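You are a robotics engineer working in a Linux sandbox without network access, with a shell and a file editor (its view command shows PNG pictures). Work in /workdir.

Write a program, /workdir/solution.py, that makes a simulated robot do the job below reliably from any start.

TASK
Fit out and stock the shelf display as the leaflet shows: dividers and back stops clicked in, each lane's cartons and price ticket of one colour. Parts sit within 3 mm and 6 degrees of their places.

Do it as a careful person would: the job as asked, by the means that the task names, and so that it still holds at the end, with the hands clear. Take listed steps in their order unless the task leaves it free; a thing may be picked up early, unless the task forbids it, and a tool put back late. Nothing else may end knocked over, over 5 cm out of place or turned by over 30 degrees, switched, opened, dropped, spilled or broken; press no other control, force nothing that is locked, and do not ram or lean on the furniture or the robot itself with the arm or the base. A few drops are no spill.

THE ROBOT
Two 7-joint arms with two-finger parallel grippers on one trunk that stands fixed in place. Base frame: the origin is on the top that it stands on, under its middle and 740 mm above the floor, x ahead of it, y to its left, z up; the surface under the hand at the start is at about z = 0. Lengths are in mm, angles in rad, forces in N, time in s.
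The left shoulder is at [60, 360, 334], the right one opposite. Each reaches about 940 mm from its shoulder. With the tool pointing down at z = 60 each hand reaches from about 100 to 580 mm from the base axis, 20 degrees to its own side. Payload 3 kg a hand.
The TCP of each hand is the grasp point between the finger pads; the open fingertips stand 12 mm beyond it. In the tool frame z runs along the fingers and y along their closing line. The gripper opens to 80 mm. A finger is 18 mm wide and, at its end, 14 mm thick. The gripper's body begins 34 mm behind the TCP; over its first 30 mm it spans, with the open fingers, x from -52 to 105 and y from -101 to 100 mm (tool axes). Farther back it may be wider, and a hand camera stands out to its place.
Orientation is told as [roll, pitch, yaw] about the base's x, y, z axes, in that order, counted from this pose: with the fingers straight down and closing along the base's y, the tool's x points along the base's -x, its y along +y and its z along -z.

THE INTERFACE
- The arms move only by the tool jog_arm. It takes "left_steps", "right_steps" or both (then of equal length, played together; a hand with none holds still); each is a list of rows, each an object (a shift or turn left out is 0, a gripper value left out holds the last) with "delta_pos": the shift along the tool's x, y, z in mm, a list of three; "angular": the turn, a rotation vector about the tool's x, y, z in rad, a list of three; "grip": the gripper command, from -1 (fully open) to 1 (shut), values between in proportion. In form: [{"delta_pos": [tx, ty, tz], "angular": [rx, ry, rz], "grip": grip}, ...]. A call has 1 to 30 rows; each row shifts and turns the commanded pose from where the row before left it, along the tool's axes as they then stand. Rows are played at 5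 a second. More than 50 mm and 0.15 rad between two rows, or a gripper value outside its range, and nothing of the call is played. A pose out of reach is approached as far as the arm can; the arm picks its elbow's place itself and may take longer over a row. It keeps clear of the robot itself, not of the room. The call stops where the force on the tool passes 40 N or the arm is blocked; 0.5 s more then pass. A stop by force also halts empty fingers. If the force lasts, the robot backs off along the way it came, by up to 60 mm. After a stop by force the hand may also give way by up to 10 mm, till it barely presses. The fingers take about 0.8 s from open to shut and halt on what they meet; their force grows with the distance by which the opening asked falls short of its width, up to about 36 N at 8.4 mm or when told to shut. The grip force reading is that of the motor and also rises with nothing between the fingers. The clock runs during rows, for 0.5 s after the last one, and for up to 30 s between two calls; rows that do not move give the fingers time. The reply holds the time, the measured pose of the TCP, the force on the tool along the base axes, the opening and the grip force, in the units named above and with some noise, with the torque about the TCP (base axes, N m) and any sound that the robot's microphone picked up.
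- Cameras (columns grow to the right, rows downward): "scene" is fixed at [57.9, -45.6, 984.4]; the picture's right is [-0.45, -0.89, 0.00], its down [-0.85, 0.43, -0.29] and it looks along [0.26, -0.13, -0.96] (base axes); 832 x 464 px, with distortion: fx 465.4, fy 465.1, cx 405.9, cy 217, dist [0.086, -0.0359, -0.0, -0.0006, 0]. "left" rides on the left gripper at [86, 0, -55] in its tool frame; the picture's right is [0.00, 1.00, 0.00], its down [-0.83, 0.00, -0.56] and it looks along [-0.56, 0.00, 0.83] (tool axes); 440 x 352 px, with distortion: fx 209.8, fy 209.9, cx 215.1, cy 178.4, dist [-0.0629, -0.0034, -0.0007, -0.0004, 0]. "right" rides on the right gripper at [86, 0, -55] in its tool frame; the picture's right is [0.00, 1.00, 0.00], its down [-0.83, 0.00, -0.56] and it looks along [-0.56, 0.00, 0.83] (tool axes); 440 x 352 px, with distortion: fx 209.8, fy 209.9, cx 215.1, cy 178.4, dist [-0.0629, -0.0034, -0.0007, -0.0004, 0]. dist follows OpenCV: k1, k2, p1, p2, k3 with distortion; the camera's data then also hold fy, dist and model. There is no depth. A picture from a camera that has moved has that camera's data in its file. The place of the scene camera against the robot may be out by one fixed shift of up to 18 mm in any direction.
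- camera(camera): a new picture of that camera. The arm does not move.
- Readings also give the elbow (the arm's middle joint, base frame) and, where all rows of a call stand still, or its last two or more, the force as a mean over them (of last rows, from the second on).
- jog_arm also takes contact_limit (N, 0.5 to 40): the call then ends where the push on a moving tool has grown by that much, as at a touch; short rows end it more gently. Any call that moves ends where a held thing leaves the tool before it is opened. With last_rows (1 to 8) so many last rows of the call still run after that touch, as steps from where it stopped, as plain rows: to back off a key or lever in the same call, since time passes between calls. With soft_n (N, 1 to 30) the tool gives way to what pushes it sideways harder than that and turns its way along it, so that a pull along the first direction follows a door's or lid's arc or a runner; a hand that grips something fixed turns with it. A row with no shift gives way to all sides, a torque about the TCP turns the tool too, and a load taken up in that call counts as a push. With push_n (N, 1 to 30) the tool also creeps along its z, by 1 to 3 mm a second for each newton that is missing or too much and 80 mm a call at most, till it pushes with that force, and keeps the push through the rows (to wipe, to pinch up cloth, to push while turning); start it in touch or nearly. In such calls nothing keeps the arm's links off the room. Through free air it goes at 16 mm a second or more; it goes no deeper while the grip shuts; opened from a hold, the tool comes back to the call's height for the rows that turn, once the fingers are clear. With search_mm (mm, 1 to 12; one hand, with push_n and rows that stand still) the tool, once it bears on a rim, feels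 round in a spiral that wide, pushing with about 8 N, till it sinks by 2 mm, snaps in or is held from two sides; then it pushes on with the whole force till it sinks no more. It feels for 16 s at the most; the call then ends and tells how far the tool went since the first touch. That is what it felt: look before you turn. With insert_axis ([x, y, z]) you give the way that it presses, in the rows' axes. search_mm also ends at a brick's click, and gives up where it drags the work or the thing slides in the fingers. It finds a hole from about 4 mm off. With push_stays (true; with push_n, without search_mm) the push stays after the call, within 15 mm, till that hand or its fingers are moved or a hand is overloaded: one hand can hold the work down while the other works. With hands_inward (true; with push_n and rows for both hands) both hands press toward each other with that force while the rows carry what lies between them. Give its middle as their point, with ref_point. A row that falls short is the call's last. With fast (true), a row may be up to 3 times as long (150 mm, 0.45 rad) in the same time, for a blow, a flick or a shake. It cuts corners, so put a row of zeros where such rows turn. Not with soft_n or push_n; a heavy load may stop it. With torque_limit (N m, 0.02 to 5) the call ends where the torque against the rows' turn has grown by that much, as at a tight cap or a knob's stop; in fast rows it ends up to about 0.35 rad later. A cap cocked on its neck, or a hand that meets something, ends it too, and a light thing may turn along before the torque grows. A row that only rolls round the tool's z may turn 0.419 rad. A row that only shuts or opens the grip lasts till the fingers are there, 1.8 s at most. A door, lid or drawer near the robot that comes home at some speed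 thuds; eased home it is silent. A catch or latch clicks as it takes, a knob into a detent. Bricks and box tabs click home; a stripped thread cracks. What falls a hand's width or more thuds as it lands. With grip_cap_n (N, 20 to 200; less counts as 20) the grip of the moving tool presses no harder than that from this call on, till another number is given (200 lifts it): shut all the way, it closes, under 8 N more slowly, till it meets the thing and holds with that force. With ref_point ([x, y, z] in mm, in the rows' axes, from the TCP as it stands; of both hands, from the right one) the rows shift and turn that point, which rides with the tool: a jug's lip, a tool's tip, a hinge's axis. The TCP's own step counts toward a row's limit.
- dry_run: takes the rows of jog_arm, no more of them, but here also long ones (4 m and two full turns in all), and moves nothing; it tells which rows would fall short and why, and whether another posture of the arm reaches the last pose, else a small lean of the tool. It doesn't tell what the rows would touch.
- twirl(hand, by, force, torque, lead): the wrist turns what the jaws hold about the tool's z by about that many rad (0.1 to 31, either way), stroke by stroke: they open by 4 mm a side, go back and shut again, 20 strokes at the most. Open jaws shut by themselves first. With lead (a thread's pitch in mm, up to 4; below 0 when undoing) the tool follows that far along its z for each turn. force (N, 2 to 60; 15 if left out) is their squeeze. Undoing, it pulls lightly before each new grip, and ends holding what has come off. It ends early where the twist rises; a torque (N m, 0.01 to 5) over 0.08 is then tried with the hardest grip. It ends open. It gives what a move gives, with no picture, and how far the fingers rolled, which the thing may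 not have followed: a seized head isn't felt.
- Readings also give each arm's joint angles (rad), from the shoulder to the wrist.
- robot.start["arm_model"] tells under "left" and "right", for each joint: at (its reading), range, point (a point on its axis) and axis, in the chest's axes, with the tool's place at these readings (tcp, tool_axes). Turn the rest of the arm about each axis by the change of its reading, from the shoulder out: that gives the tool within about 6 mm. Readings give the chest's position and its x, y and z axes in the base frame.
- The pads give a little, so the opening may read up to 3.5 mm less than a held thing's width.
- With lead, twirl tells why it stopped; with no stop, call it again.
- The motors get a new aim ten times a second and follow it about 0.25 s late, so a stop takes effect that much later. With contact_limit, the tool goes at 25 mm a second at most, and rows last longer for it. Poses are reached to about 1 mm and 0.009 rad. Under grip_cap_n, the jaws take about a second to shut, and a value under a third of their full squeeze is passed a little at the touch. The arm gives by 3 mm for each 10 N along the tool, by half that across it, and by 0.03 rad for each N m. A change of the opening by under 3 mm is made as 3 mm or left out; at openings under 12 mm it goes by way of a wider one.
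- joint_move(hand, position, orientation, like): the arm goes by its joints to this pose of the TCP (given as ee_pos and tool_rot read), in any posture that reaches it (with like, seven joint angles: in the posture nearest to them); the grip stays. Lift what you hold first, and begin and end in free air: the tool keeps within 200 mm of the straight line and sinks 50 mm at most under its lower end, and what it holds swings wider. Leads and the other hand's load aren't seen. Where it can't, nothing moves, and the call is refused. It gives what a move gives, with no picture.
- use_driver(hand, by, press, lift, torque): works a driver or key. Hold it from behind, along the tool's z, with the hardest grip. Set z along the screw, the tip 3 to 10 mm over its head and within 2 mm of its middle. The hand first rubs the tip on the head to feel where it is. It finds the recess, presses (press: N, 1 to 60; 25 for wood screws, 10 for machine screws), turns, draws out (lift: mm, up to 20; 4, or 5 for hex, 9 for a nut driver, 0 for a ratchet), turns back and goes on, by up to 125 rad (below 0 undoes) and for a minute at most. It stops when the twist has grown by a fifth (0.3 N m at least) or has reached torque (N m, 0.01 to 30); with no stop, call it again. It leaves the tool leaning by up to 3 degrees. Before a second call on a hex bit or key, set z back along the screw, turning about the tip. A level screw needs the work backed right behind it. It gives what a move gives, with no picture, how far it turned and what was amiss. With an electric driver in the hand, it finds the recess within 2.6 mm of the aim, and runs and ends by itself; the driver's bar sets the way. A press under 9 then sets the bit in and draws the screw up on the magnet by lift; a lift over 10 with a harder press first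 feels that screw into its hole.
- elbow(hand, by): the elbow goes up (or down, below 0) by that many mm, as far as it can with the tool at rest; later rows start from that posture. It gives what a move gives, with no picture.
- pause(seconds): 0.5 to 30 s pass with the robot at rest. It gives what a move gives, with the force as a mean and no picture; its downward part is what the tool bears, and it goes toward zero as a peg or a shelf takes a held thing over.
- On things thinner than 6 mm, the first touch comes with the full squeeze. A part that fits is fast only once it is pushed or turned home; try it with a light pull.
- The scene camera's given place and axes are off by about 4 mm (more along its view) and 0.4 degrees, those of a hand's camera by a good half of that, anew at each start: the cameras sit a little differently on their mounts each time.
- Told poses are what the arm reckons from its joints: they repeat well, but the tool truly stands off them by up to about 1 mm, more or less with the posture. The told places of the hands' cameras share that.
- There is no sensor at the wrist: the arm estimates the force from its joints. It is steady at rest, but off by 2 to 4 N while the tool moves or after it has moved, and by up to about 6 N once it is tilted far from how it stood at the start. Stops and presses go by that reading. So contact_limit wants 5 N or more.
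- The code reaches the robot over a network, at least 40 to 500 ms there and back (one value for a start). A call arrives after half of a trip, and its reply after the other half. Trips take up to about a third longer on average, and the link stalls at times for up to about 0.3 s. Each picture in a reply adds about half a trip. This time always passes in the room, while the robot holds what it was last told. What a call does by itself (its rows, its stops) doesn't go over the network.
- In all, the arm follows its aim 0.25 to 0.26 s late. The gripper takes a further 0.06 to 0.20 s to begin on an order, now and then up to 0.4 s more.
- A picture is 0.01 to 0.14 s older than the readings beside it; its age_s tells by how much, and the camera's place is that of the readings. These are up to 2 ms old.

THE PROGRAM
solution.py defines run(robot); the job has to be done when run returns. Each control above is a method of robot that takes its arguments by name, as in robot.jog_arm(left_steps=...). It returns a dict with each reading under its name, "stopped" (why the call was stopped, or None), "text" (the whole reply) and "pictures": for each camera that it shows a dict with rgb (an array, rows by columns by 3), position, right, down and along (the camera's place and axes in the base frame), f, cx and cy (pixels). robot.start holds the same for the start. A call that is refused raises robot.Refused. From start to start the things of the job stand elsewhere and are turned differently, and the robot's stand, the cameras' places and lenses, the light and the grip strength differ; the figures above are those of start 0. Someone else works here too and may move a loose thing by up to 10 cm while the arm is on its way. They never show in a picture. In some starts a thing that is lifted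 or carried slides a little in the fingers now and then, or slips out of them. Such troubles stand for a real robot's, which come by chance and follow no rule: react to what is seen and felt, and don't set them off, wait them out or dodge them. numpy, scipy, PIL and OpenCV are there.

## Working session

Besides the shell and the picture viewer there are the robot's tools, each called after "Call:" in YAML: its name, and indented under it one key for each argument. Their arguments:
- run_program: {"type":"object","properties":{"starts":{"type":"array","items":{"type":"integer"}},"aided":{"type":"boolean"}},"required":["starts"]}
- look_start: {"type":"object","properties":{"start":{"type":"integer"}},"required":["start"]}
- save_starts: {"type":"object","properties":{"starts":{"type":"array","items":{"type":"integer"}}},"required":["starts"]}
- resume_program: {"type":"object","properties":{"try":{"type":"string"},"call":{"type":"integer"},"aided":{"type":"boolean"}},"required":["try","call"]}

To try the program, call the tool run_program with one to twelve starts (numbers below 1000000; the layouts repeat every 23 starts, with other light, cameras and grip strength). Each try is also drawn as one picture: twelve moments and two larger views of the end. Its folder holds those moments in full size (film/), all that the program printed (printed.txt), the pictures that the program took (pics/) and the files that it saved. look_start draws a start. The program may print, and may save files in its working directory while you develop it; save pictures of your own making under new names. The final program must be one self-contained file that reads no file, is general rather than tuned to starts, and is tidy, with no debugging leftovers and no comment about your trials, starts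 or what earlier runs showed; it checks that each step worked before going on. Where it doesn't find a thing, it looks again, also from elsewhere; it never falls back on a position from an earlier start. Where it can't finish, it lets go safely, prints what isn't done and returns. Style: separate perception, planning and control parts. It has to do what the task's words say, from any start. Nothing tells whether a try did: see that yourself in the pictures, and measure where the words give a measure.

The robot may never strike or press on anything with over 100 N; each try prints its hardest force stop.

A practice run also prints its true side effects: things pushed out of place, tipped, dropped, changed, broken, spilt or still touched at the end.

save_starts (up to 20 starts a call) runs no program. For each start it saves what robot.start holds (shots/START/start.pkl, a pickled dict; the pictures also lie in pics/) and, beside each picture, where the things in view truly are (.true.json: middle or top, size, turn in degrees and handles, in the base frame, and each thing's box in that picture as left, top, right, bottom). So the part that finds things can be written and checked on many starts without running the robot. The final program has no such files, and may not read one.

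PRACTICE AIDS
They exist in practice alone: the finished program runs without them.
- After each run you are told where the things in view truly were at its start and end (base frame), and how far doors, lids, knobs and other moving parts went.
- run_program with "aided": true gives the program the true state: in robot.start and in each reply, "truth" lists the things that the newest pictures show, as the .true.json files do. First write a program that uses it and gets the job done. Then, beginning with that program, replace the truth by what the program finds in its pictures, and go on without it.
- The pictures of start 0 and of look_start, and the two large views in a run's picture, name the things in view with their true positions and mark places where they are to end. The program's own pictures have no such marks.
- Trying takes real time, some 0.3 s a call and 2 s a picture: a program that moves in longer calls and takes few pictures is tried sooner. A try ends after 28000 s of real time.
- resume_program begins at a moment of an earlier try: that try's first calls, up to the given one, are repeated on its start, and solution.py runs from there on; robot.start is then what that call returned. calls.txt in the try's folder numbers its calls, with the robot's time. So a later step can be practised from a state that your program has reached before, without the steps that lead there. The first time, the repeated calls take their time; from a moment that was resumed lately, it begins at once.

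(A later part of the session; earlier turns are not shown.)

View /tmp/v.png

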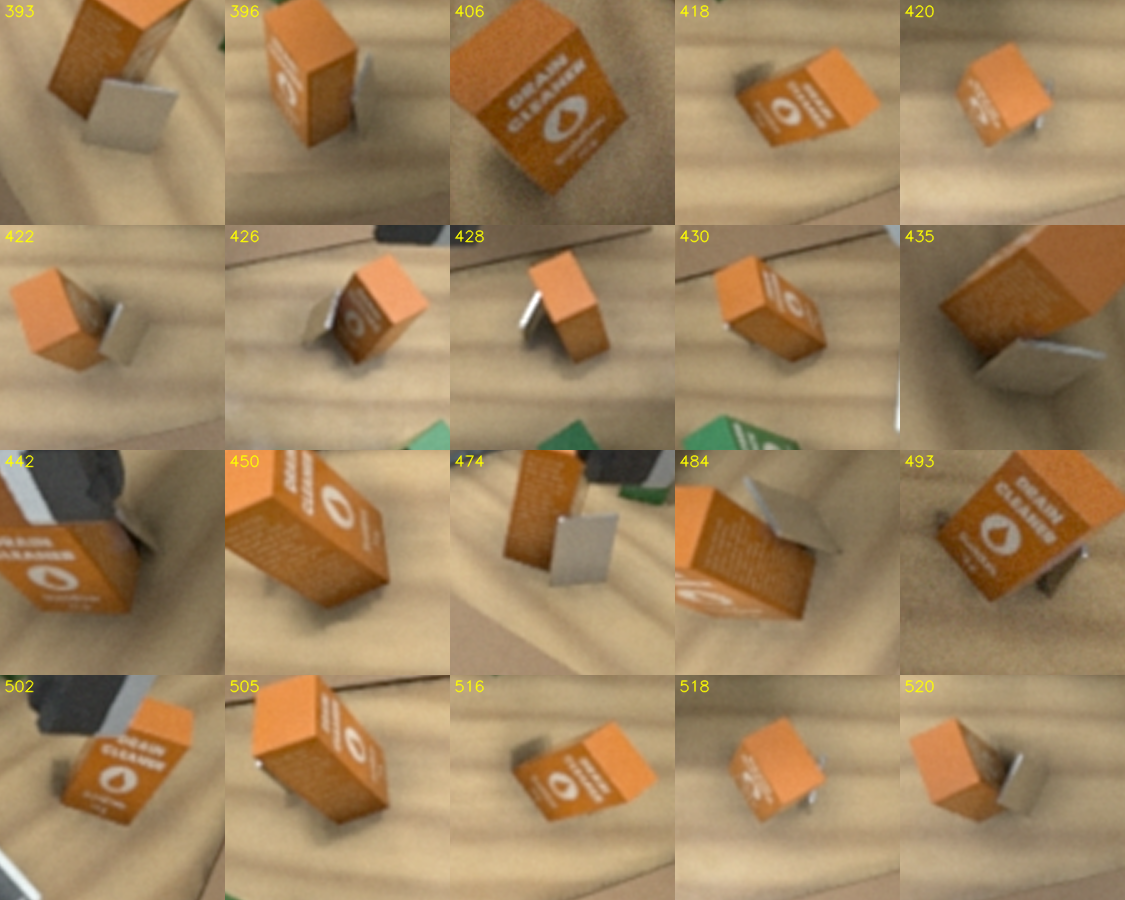

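```bash
cd /workdir && cat dev/slips.py; python3 dev/slips.py 22 | cut -c1-170 | tail -70
```

```text
exec(open('/workdir/dev/load.py').read())
import re,collections
N=collections.Counter(); S=collections.Counter()
for d in sorted(glob.glob('/workdir/runs/0*')):
    n=int(d.split('/')[-1][:3])
    if n<int(sys.argv[1]) or n in (33,34,35,36,37): continue
    try: L=open(d+'/trace.txt').read().split('\n'); st=pickle.load(open(d+'/states.pkl','rb'))
    except Exception: continue
    left=sum('Not done' in l for l in L)
    for i,l in enumerate(L):
        m=re.search(r'CARRY (?:blue |green |orange )?(divider|back stop|fence|carton|ticket|header) ',l)
        if m: N[m[1]]+=1
        m=re.search(r'^\s*(\d+).*SETBACK the (.*) slipped',l)
        if m:
            k=m[2].replace('blue ','').replace('green ','').replace('orange ',''); S[k]+=1
            at=next((re.search(r'\[(.*?)\]',x)[1] for x in L[i:i+6] if 'LOOK AGAIN' in x),'')
            ch=None
            for x in L[i:]:
                if 'CARRY' in x: break
                if 'CHANGED '+m[2] in x: ch=x
            out='not found'
            if ch:
                v=np.array([float(t) for t in re.search(r'\[(.*?)\]',ch)[1].split()])
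                try: B=placeof(st[max(c for c in st if c<=int(ch.split()[0]))]).base; b=apply(inverse(B),v[:3]).round()
                except Exception: b=np.full(3,999)
                out=f"{'BASE '+str(b) if abs(b[0])<120 and abs(b[1])<105 else 'elsewhere z%.0f'%v[2]} tilt {v[4]:.0f}"
            print(k,d.split('/')[-1],m[1],'h',at.split()[-1:] ,out,'LEFT %d'%left if left else '')
print(N,S)
carton 032_start8 701 h ['133.'] elsewhere z0 tilt 0 
back stop 038_start23 168 h ['92.'] elsewhere z33 tilt 90 LEFT 1
back stop 038_start23 236 h ['220.'] elsewhere z17 tilt 90 LEFT 1
ticket 038_start23 843 h ['176.'] BASE [-66. -92.  14.] tilt 76 LEFT 1
header 038_start26 766 h ['111.'] elsewhere z8 tilt 0 LEFT 1
fence 038_start26 836 h ['221.'] BASE [-66. -55.   9.] tilt 9 LEFT 1
fence 038_start29 327 h ['70.'] elsewhere z8 tilt 0 
ticket 038_start29 691 h ['292.'] elsewhere z11 tilt 100 
carton 038_start32 480 h ['132.'] elsewhere z0 tilt 0 
carton 038_start34 465 h ['102.'] elsewhere z25 tilt 90 
divider 039_start30 132 h ['121.'] elsewhere z8 tilt 0 
carton 039_start30 517 h ['222.'] elsewhere z25 tilt 90 
carton 039_start30 741 h ['132.'] elsewhere z0 tilt 0 
carton 039_start31 452 h ['64.'] elsewhere z0 tilt 0 
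ticket 039_start31 845 h ['35.'] BASE [  0. -84.  35.] tilt 177 
carton 039_start38 68 h ['293.'] elsewhere z17 tilt 90 
fence 039_start38 400 h ['104.'] elsewhere z8 tilt 13 
carton 039_start38 637 h ['78.'] elsewhere z17 tilt 90 
carton 039_start38 658 h ['95.'] elsewhere z17 tilt 90 
fence 039_start41 301 h ['78.'] elsewhere z8 tilt 0 
divider 040_start41 141 h ['240.'] elsewhere z11 tilt 3 
divider 040_start41 191 h ['190.'] BASE [99.  0.  7.] tilt 0 
header 040_start41 324 h ['277.'] elsewhere z7 tilt 82 
header 041_start41 106 h ['250.'] BASE [49.  5. 18.] tilt 83 
divider 042_start104 41 h ['228.'] elsewhere z15 tilt 100 LEFT 1
divider 042_start104 136 h ['243.'] BASE [38.  2. 22.] tilt 94 LEFT 1
carton 042_start104 643 h ['218.'] elsewhere z17 tilt 90 LEFT 1
carton 042_start104 796 h ['46.'] elsewhere z0 tilt 0 LEFT 1
back stop 042_start127 262 h ['82.'] elsewhere z25 tilt 90 
carton 042_start42 801 h ['247.'] elsewhere z25 tilt 90 LEFT 1
divider 042_start43 133 h ['175.'] BASE [-33.   0.   7.] tilt 0 
back stop 042_start43 337 h ['101.'] elsewhere z8 tilt 0 
carton 042_start43 733 h ['261.'] elsewhere z19 tilt 85 
carton 042_start43 765 h ['114.'] elsewhere z18 tilt 85 
divider 042_start44 38 h ['99.'] elsewhere z8 tilt 0 LEFT 2
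ticket 042_start44 707 h ['112.'] elsewhere z10 tilt 106 LEFT 2
header 042_start44 816 h ['198.'] BASE [ -5. 102.   2.] tilt 60 LEFT 2
carton 042_start47 563 h ['217.'] elsewhere z0 tilt 0 
carton 042_start47 669 h ['340.'] elsewhere z25 tilt 90 
ticket 042_start47 894 h ['160.'] BASE [  4. -96.   9.] tilt 103 
ticket 042_start47 985 h ['92.'] elsewhere z2 tilt 90 
fence 042_start49 374 h ['75.'] elsewhere z8 tilt 0 
carton 042_start49 512 h ['131.'] elsewhere z0 tilt 0 
divider 043_start52 42 h ['244.'] BASE [-99.  -0.   7.] tilt 0 LEFT 1
divider 043_start52 95 h ['121.'] elsewhere z8 tilt 0 LEFT 1
divider 043_start52 155 h ['121.'] elsewhere z8 tilt 0 LEFT 1
carton 043_start52 490 h ['265.'] elsewhere z17 tilt 90 LEFT 1
ticket 043_start52 824 h ['102.'] elsewhere z8 tilt 13 LEFT 1
ticket 043_start52 860 h ['238.'] elsewhere z13 tilt 95 LEFT 1
header 043_start52 961 h ['159.'] elsewhere z8 tilt 0 LEFT 1
back stop 043_start53 166 h ['145.'] BASE [-66.  34.   7.] tilt 0 
ticket 043_start53 807 h ['76.'] elsewhere z8 tilt 13 
divider 043_start54 93 h ['197.'] BASE [-33.   0.   7.] tilt 0 
carton 043_start55 706 h ['133.'] elsewhere z0 tilt 0 
fence 044_start60 289 h ['204.'] BASE [-66. -30.   9.] tilt 73 LEFT 2
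carton 044_start60 563 h ['46.'] elsewhere z0 tilt 0 LEFT 2
divider 044_start62 66 h ['154.'] BASE [-99.  -1.  22.] tilt 94 
divider 044_start63 62 h ['121.'] elsewhere z8 tilt 0 
fence 044_start63 403 h ['50.'] elsewhere z8 tilt 0 
ticket 044_start63 800 h ['100.'] elsewhere z12 tilt 103 
back stop 044_start64 240 h ['209.'] elsewhere z25 tilt 90 
divider 044_start70 110 h ['188.'] BASE [33.  1.  7.] tilt 0 
ticket 044_start70 809 h ['141.'] BASE [ 66. -88.   7.] tilt 0 
fence 044_start75 326 h ['115.'] elsewhere z8 tilt 0 
back stop 049_start76 253 h ['147.'] elsewhere z17 tilt 90 
carton 049_start76 670 h ['129.'] elsewhere z0 tilt 0 
back stop 049_start78 247 h ['85.'] elsewhere z25 tilt 90 
fence 049_start78 390 h ['200.'] not found 
carton 049_start79 451 h ['218.'] elsewhere z17 tilt 90 
Counter({'carton': 785, 'divider': 520, 'ticket': 454, 'back stop': 430, 'fence': 392, 'header': 115}) Counter({'carton': 51, 'back stop': 27, 'divider': 23, 'fence': 23,
```

```bash
cd /workdir && cat src/k_handler.py
```

```text
# =============================================================================
# CONTROL: taking, passing on and leaving parts
# =============================================================================

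TOUCH, HARDEST_PUSH = 8.0, 30.0  # N
GENTLE_GRIP, FULL_GRIP = 20, 200
OVERSHOOT = 2.0  # of a finger that opens from a hold
HEADER_SHUNT = 17.0
PROBES = [2.2 * Y, -2.2 * Y, 1.6 * X, -1.6 * X, 0 * X]  # where a divider is set down anew after it has met the rim of its slot
LONGEST_SLIDE = 24.0  # by which a part may sit higher in the fingers than it seems to


class Handler:
    """Handles the parts, looking before each step and checking after it."""

    def __init__(self, arms, watch):
        self.arms, self.watch, self.rig, self.place = arms, watch, arms.rig, arms.place
        self.way_down = {}
        self.alarms = 0

    def perform(self, carry):
        (self.drag if carry.slide else self.carry if carry.take.grasp.width else self.rake)(carry)

    def carry(self, carry):
        part, take = carry.source.part, carry.take
        self._grip(carry.source, take, functools.partial(self._locate, part))
        held = inverse(self.rig.tool(take.hand)) @ part.pose
        if self.rig.opening(take.hand) < take.grasp.width + 2.5:
            held = squared(held, take.grasp)
        self.arms.take_hold(Hold(part, take.hand, held, take.grasp, carry.target))
        self.place.parts.remove(part)
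        part.moves += 1
        self._lift()
        if carry.handover:
            self._pass_on(carry.handover, carry.leave)
        self.leave(carry.target, carry.leave)

    def drag(self, carry):
        """Slides a board over the bench."""
        def locate(views, doubt):
            return self._locate_board(board, views[-1], doubt) @ carry.source.on_board

        hand, board = carry.take.hand, carry.source.board
        self._grip(carry.source, carry.take, locate)
        grip = inverse(carry.slide[0]) @ self.rig.aim[hand]
        self.rig.jog(hand, *[where @ grip for where in carry.slide[1:]], step=3, contact_limit=HARDEST_PUSH)
        self.rig.jog(hand, self.rig.corrected(hand, carry.slide[-1] @ grip), step=2, contact_limit=HARDEST_PUSH)
        self.rig.jog(hand, rest=3, soft_n=3)
        self.place.move(board, self.rig.tool(hand) @ inverse(grip))
        self.rig.set_fingers(hand, carry.leave.opening)
        self.way_down[hand] = carry.leave.tools
        self.withdraw()
        self._locate_board(board, self.arms.look(hand), 8.0)

    def rake(self, carry):
        """Draws a part over the bench with the shut fingers bearing on it."""
        part, hand, tools = carry.source.part, carry.take.hand, carry.take.tools
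        shift = carry.target.where[:3, 3] - carry.source.where[:3, 3]
        part.moves += 1
        self._arrive(carry.take)
        tools = moved_along(tools, self._locate(part, [self.arms.look(hand)], 5.0) @ carry.take.grasp.tool)
        self.rig.set_fingers(hand, 0)
        self._come_down(hand, tools[:-1] + [shifted(tools[-1], 6 * Z)], carry.source)
        self.rig.press(hand, TOUCH)
        bearing = self.rig.aim[hand]
        self.rig.press(hand, TOUCH, shifted(bearing, shift), rest=0)
        self.way_down[hand] = moved_along(carry.leave.tools, self.rig.aim[hand])
        part.pose = shifted(part.pose, (self.rig.aim[hand] - bearing)[:3, 3] * (1, 1, 0))
        self.withdraw()
        self.watch.update(self.arms.look_round(part.middle(), 260, (0.0, 2.1, -2.1)), part.middle())

    def leave(self, station, access):
        """Puts the held part down, or into its socket or clip."""
        hold, hand = self.arms.hold, access.hand
        hold.tries += 1
        self._arrive(access)
        where = self._look_to_leave(station, 6.0)
        if np.any(np.array(apart(where @ inverse(hold.pose), access.tools[-1])) > (3.0, 0.04)):
            raise Setback(f"the {hold.part.name} needs another way down")
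        tools = moved_along(access.tools, where @ inverse(hold.pose))
        upper, lower = cut_at_hover(tools, hand_boxes(hold.grasp.span) + hold.boxes(), self.place.things(), 6.5)
        self._come_down(hand, upper, station)
        where = self._look_to_leave(station, 2.5)
        tools = moved_along(upper[-1:] + lower, where @ inverse(hold.pose))
        if not self._insert(tools, station):
            self._check_reach(hand, station)
            hold.misses += 1
            hold.part.mishaps[hand, hold.grasp] += 1
            raise Setback(f"the {hold.part.name} did not go home")
        opening = max(access.opening, self.rig.opening(hand) + 3.3)
        if hold.part.kind is CARTON:
            self._rise_clear(hand, opening)
        self.rig.set_fingers(hand, opening)
        self.arms.hold = None
        self.place.note(hold.part, shifted(where, (station.where[2, 3] - where[2, 3]) * Z), station.seat)
        self.withdraw(upper[-1][2, 3])
        self._check_left(hold.part, self.arms.look(hand))
        self.withdraw()
        self.alarms = 0
        if hold.part.kind is HEADER and not station.seat:  # its ends do not show from above
            self.watch.update(self.arms.look_round(where[:3, 3], 290, yaw_of(where) + SIDES), where[:3, 3])

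    def let_go(self):
        """Lowers the held part till it touches something, and lets go of it."""
        hold, start = self.arms.hold, self.rig.aim[self.arms.hold.hand]
        self.way_down[hold.hand] = [start]
        self.rig.jog(hold.hand, shifted(start, -self.arms.load().corners()[..., 2].min() * Z), step=5, contact_limit=TOUCH)
        self.rig.set_fingers(hold.hand, hold.grasp.span + 2 * TAKING_PLAY)
        self.arms.drop_hold("had to be let go")

    def withdraw(self, height=np.inf):
        """Takes each hand back up the way it came, at first straight up; it stays below `height` if that is given."""
        for hand, tools in list(self.way_down.items()):
            here = self.rig.aim[hand]
            above = [tool for tool in tools[::-1] if here[2, 3] + 2 < tool[2, 3] <= height + 0.1]
            if above:
                first = shifted(here, min(above[0][2, 3] - here[2, 3], 25) * Z)
                self.rig.jog(hand, first, step=5, contact_limit=25)
                self.rig.jog(hand, *above)
            if height == np.inf:
                del self.way_down[hand]

    def _arrive(self, access):
        hand = access.hand
        self.arms.park(other_hand(hand))
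        effort = np.linalg.norm((access.joints - self.rig.joints(hand)) * JOINT_SWEEP, axis=1) / 4000
        self.arms.go(hand, access.joints[np.argmin(access.costs + effort)])

    def _check_reach(self, hand, station):
        if self.rig.is_cramped:
            self.place.out_of_reach.append((hand, station.where[:3, 3]))
            raise Setback(f"the {hand} arm is too cramped to work on the {station.part.name} there")

    def _rise_clear(self, hand, opening):
        """The fingers overshoot as they open, so between two cartons they first rise just clear of their tops."""
        cartons = Boxes.joined(part.boxes() for part in self.place.parts if part.kind is CARTON)
        fingers = finger_boxes(opening + 2 * OVERSHOOT)
        tools = [shifted(self.rig.aim[hand], rise * Z) for rise in range(13)]
        clear = next((tool for tool in tools if fingers.at(tool).gap(cartons) > 2.4), tools[0])
        if clear is not tools[0]:
            self.rig.jog(hand, clear, step=3)

    def _come_down(self, hand, tools, station):
        self.way_down[hand] = tools
        if not self.rig.jog(hand, *tools[1:], step=5, contact_limit=1.5 * TOUCH):
            self._check_reach(hand, station)
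            raise Setback(f"the {hand} hand was stopped on its way down", self.rig.tool(hand)[:3, 3])

    def _lower(self, hand, tools):
        """Follows the poses in short stages that make up for the arm's lag; tells whether nothing was touched."""
        return all(self.rig.jog(hand, self.rig.corrected(hand, tool), step=4, contact_limit=TOUCH)
                   for tool in spaced(tools, 14))

    def _locate(self, part, views, doubt):
        """A part's pose by all these pictures, if the newest still shows it there."""
        if self.watch.locate(part, views[-1:], doubt).is_below(0.28):
            raise Setback(f"the {part.name} is not seen where it was", part.middle())
        part.pose = self.watch.locate(part, views, doubt).pose
        return part.pose

    def _locate_board(self, board, view, doubt):
        where = self.watch.locate_board(board, [view], doubt)
        if where is None:
            raise Setback(f"the {board.name} is not seen where it was", self.place.boards[board][:3, 3])
        return where

    def _check_surroundings(self, view, where):
        """Asks for a new look if something near the work has moved, but not over and over for the same step."""
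        spots = self.watch.surprises(view, where[:3, 3]) if self.alarms < 2 else []
        if spots:
            self.alarms += 1
            raise Setback("something has moved", spots[0])

    def _grip(self, station, access, locate):
        """Goes down to a thing, locating it on the way, and shuts the fingers on it."""
        def look_for_goal(doubt, leeway):
            views.append(self.arms.look(hand))
            tool = locate(views, doubt) @ access.grasp.tool
            self._check_surroundings(views[-1], station.where)
            if np.any(np.array(apart(tool, access.tools[-1])) > leeway):
                raise Setback(f"the {part.name} needs another grasp", part.middle() if part.is_loose() else None)
            return tool

        hand, part, views = access.hand, station.part, []
        self.rig.set_fingers(hand, access.opening, grip_cap_n=GENTLE_GRIP if part.kind in (CARTON, TICKET) else FULL_GRIP)
        part.mishaps[hand, access.grasp] += 1
        self._arrive(access)
        goal = look_for_goal(5.0, (4.0, 0.08))
        upper, lower = cut_at_hover(moved_along(access.tools, goal), hand_boxes(access.opening), self.place.things(), 8.5)
        self._come_down(hand, upper, station)
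        goal = look_for_goal(3.0, (6.0, 0.12))
        self._lower(hand, moved_along(upper[-1:] + lower, goal))
        reached = apart(self.rig.tool(hand), goal)[0] < 3.5
        if reached:
            self.rig.set_fingers(hand, 0)
        else:
            self._check_reach(hand, station)
        if not (reached and self.arms.is_gripping(hand, access.grasp)):
            self.rig.set_fingers(hand, access.opening)
            raise Setback(f"the fingers missed the {part.name}", part.middle())
        part.mishaps[hand, access.grasp] -= 1

    def _lift(self):
        hold = self.arms.hold
        free = self.rig.jog(hold.hand, shifted(self.rig.aim[hold.hand], 12 * Z), step=3, contact_limit=2 * TOUCH)
        self.arms.check_hold()
        if not free:
            self.rig.set_fingers(hold.hand, hold.grasp.span + 2 * TAKING_PLAY)
            self.arms.hold = None
            self.place.note(hold.part, hold.part.pose)
            hold.part.mishaps[hold.hand, hold.grasp] += 1
            raise Setback(f"the {hold.part.name} does not come free", hold.part.middle())
        self.withdraw()
        self.arms.check_hold()

    def _pass_on(self, handover, access):
        hold, grasp = self.arms.hold, access.grasp
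        giver, taker = hold.hand, access.hand
        self.arms.go(giver, handover.giver)
        self.arms.check_hold()
        hold.pose = self.watch.locate_held(hold.part, hold.pose, self.rig.look(giver), 0.18)
        if handover_room(hold.true_grasp(), grasp) < 3:
            raise Setback(f"the {hold.part.name} cannot be passed on as it is held")
        self.rig.set_fingers(taker, grasp.width + 14, grip_cap_n=GENTLE_GRIP)
        self.arms.go(taker, handover.taker)
        stand_off = self.rig.aim[taker]
        where = self.rig.tool(giver) @ hold.pose
        for back in (STAND_OFF, 28):
            self.rig.jog(taker, backed(where @ grasp.tool, back), step=4, contact_limit=TOUCH)
            giving = hand_boxes(hold.grasp.width).at(self.rig.tool(giver))
            where = self.watch.locate_offered(hold.part, where, self.rig.look(taker), giving)
        reached = self._lower(taker, [backed(where @ grasp.tool, back) for back in (28, 0)])
        if reached:
            self.rig.set_fingers(taker, 0, grip_cap_n=GENTLE_GRIP if hold.part.kind in (CARTON, TICKET) else FULL_GRIP)
        if not (reached and self.arms.is_gripping(taker, grasp)):
            self.rig.set_fingers(taker, grasp.width + 14)
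            self.rig.jog(taker, stand_off, step=5)
            hold.part.mishaps[giver, hold.grasp] += 1
            raise Setback(f"the {taker} hand missed the {hold.part.name}")
        self.rig.set_fingers(giver, hold.grasp.width + 14)
        held = squared(inverse(self.rig.tool(taker)) @ where, grasp)
        self.arms.take_hold(Hold(hold.part, taker, held, grasp, hold.target))
        self.rig.jog(giver, backed(self.rig.aim[giver], STAND_OFF), step=5, contact_limit=2 * TOUCH)
        self.arms.check_hold()

    def _look_to_leave(self, station, doubt):
        """Where a picture shows the held part's place; how the part is held is measured anew."""
        hold = self.arms.hold
        self.arms.check_hold()
        view = self.rig.look(hold.hand)
        hold.pose = self.watch.locate_held(hold.part, hold.pose, view, 0.08 if hold.misses or hold.part.kind is TICKET else 0.18)
        view = view.without(self.arms.load().grown(1.0))
        where = self._locate_board(station.board, view, doubt) @ station.on_board if station.board else station.where
        self._check_surroundings(view, where)
        return where

    def _insert(self, tools, station):
        """Lowers the held part along the tool poses till it bears, and presses it home; tells whether it got there."""
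        hold, goal, rim, snaps = self.arms.hold, tools[-1], station.rim, self.rig.snaps
        hand, clicks = hold.hand, bool(station.seat) and hold.part.kind.clicks

        def height():
            return self.rig.tool(hand)[2, 3] - goal[2, 3]

        def is_down():
            return abs(height()) < (1.5 if hold.has_slid() else max(rim - 2.5, 4.2))

        def has_clicked():
            return self.rig.snaps > snaps

        self._set_down(hand, tools, rim)
        for probe in PROBES if hold.part.kind is DIVIDER and rim else ():  # pressed on one end, it would turn in the fingers
            if rim - 0.7 < height() < rim + 3:
                goal = shifted(tools[-1], station.where[:3, :3] @ probe)
                self._set_down(hand, [goal], rim)
        is_in = is_down()
        for force in (10, 18, 28, HARDEST_PUSH, HARDEST_PUSH) if clicks else (8, 10) if rim else ():
            self.arms.check_hold()
            if height() > rim + 8 or (has_clicked() if clicks else is_in and height() < 1.3):
                break
            feeling = {"search_mm": 3} if not is_in else {"soft_n": 3} if force == HARDEST_PUSH else {}
            is_in |= self.rig.press(hand, force, **feeling) or is_down()
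            if self.rig.is_cramped:
                return has_clicked() if clicks else is_down()
            if is_in and feeling and hold.part.kind is FENCE:
                self._draw_off_end(hand, goal, station.where[:3, 0])
            if is_in and (feeling and not has_clicked() or not clicks):  # feeling round leaves a part leaning
                straight = between(shifted(goal, height() * Z), self.rig.tool(hand), 0.25)
                self.rig.jog(hand, straight, step=2, contact_limit=TOUCH)
        for side in (-1, 1) if hold.part.kind is HEADER and station.seat and is_in else ():
            if height() > 5:  # it has caught on one end of its slot and hangs askew, till it is slid off that end
                for shift, rest in ((side * HEADER_SHUNT, 5), (0, 14)):
                    self.rig.press(hand, TOUCH, shifted(goal, shift * station.where[:3, 0] + height() * Z), rest=rest)
        self.arms.check_hold()
        if clicks:
            return has_clicked() or is_in and self._clicks_when_eased(hand)
        return is_in and (height() < 2.5 or hold.misses > 0 or hold.part.kind is not HEADER) if rim else height() < 3.5

    def _set_down(self, hand, tools, rim):
        """Goes along the poses to just over the rim of a socket, and on down till the held part bears."""
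        over = [shifted(tools[-1], (rim + lift) * Z) for lift in (4.5, 1.5)]
        if self._lower(hand, [tool for tool in tools if tool[2, 3] > over[0][2, 3]] + over):
            self.rig.jog(hand, self.rig.corrected(hand, shifted(tools[-1], -LONGEST_SLIDE * Z)), step=2, contact_limit=TOUCH)

    def _draw_off_end(self, hand, goal, along):
        """A part that bears on an end wall of its slot tips, and takes the hand the way in which it has to go on."""
        drift = (self.rig.tool(hand) - goal)[:3, 3] @ along
        if abs(drift) > 2.0:
            self.rig.jog(hand, shifted(self.rig.tool(hand), 4.0 * np.sign(drift) * along), step=1, contact_limit=0.75 * TOUCH)
            self.rig.press(hand, TOUCH)

    def _clicks_when_eased(self, hand):
        """A part that has been pressed in may click only as the hand eases off."""
        snaps, start = self.rig.snaps, self.rig.aim[hand]
        self.rig.jog(hand, shifted(start, 6 * Z), step=1, contact_limit=0.75 * TOUCH)
        if self.rig.snaps > snaps:
            self.rig.jog(hand, start, step=2, contact_limit=2 * TOUCH)
        return self.rig.snaps > snaps

    def _check_left(self, part, view):
        """Makes sure that a part has stayed where it was put."""
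        found = self.watch.review(part, [view])
        if found.is_below(0.22) or found.is_above(0.4) and has_strayed(part.kind, part.pose, found.pose, True):
            raise Setback(f"the {part.name} is not seen to stand as it was put", part.middle())


def squared(held, grasp):
    """A part's pose in the tool's frame once the pads have turned it square and centred it."""
    k = np.abs(held[1, :3]).argmax()
    sine = np.cross(held[:3, k] * np.sign(held[1, k]), Y)
    held = pose(turn=rot_of(unit(sine) * np.arcsin(np.linalg.norm(sine)))) @ held
    return shifted(held, -apply(held, grasp.tool[:3, 3])[1] * Y)


def moved_along(tools, goal):
    """The tool poses, all shifted and turned on the spot as the last one is to reach the goal."""
    shift, turn = goal[:3, 3] - tools[-1][:3, 3], goal[:3, :3] @ tools[-1][:3, :3].T
    return [pose(tool[:3, 3] + shift, turn @ tool[:3, :3]) for tool in tools]


def cut_at_hover(tools, body, things, room):
    """A way down in two parts, cut where the body first comes within `room` of the things."""
    for k, ends in enumerate(zip(tools, tools[1:]), 1):
        chain = spaced(ends, 3)
        for hover, tool in zip(chain, chain[1:]):
            if body.at(tool).gap(things) < room:
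                return tools[:k] + [hover], tools[k:]
    return tools, tools[-1:]
```

```bash
cd /workdir && python3 - <<'E'
exec(open('dev/sub.py').read())
sub('l_job.py','''        """Takes the earliest step that is not done, and looks whether what stands loose in the display is still right."""
''','''        """Takes the earliest step that is not done, and looks whether what stands loose in the display is still right.

        A step that had to be left open is taken up again as soon as a lost part has been found."""
''','''            step = STEPS[due[0]]
            self.fill(step)
            chances[due[0]] = 0 if place.open_seats(step) else chances[due[0]] - 1
            if not step[0].kind.clicks:
                self.attempt(self.inspect)
''','''            k, step, lost = due[0], STEPS[due[0]], len(place.lost)
            self.fill(step)
            chances[k] = 0 if place.open_seats(step) else chances[k] - 1
            if not step[0].kind.clicks:
                self.attempt(self.inspect)
            if len(place.lost) < lost:
                chances[:k] = [max(count, 1) for count in chances[:k]]
''')
E
dev/build.sh
```

```text
built
```

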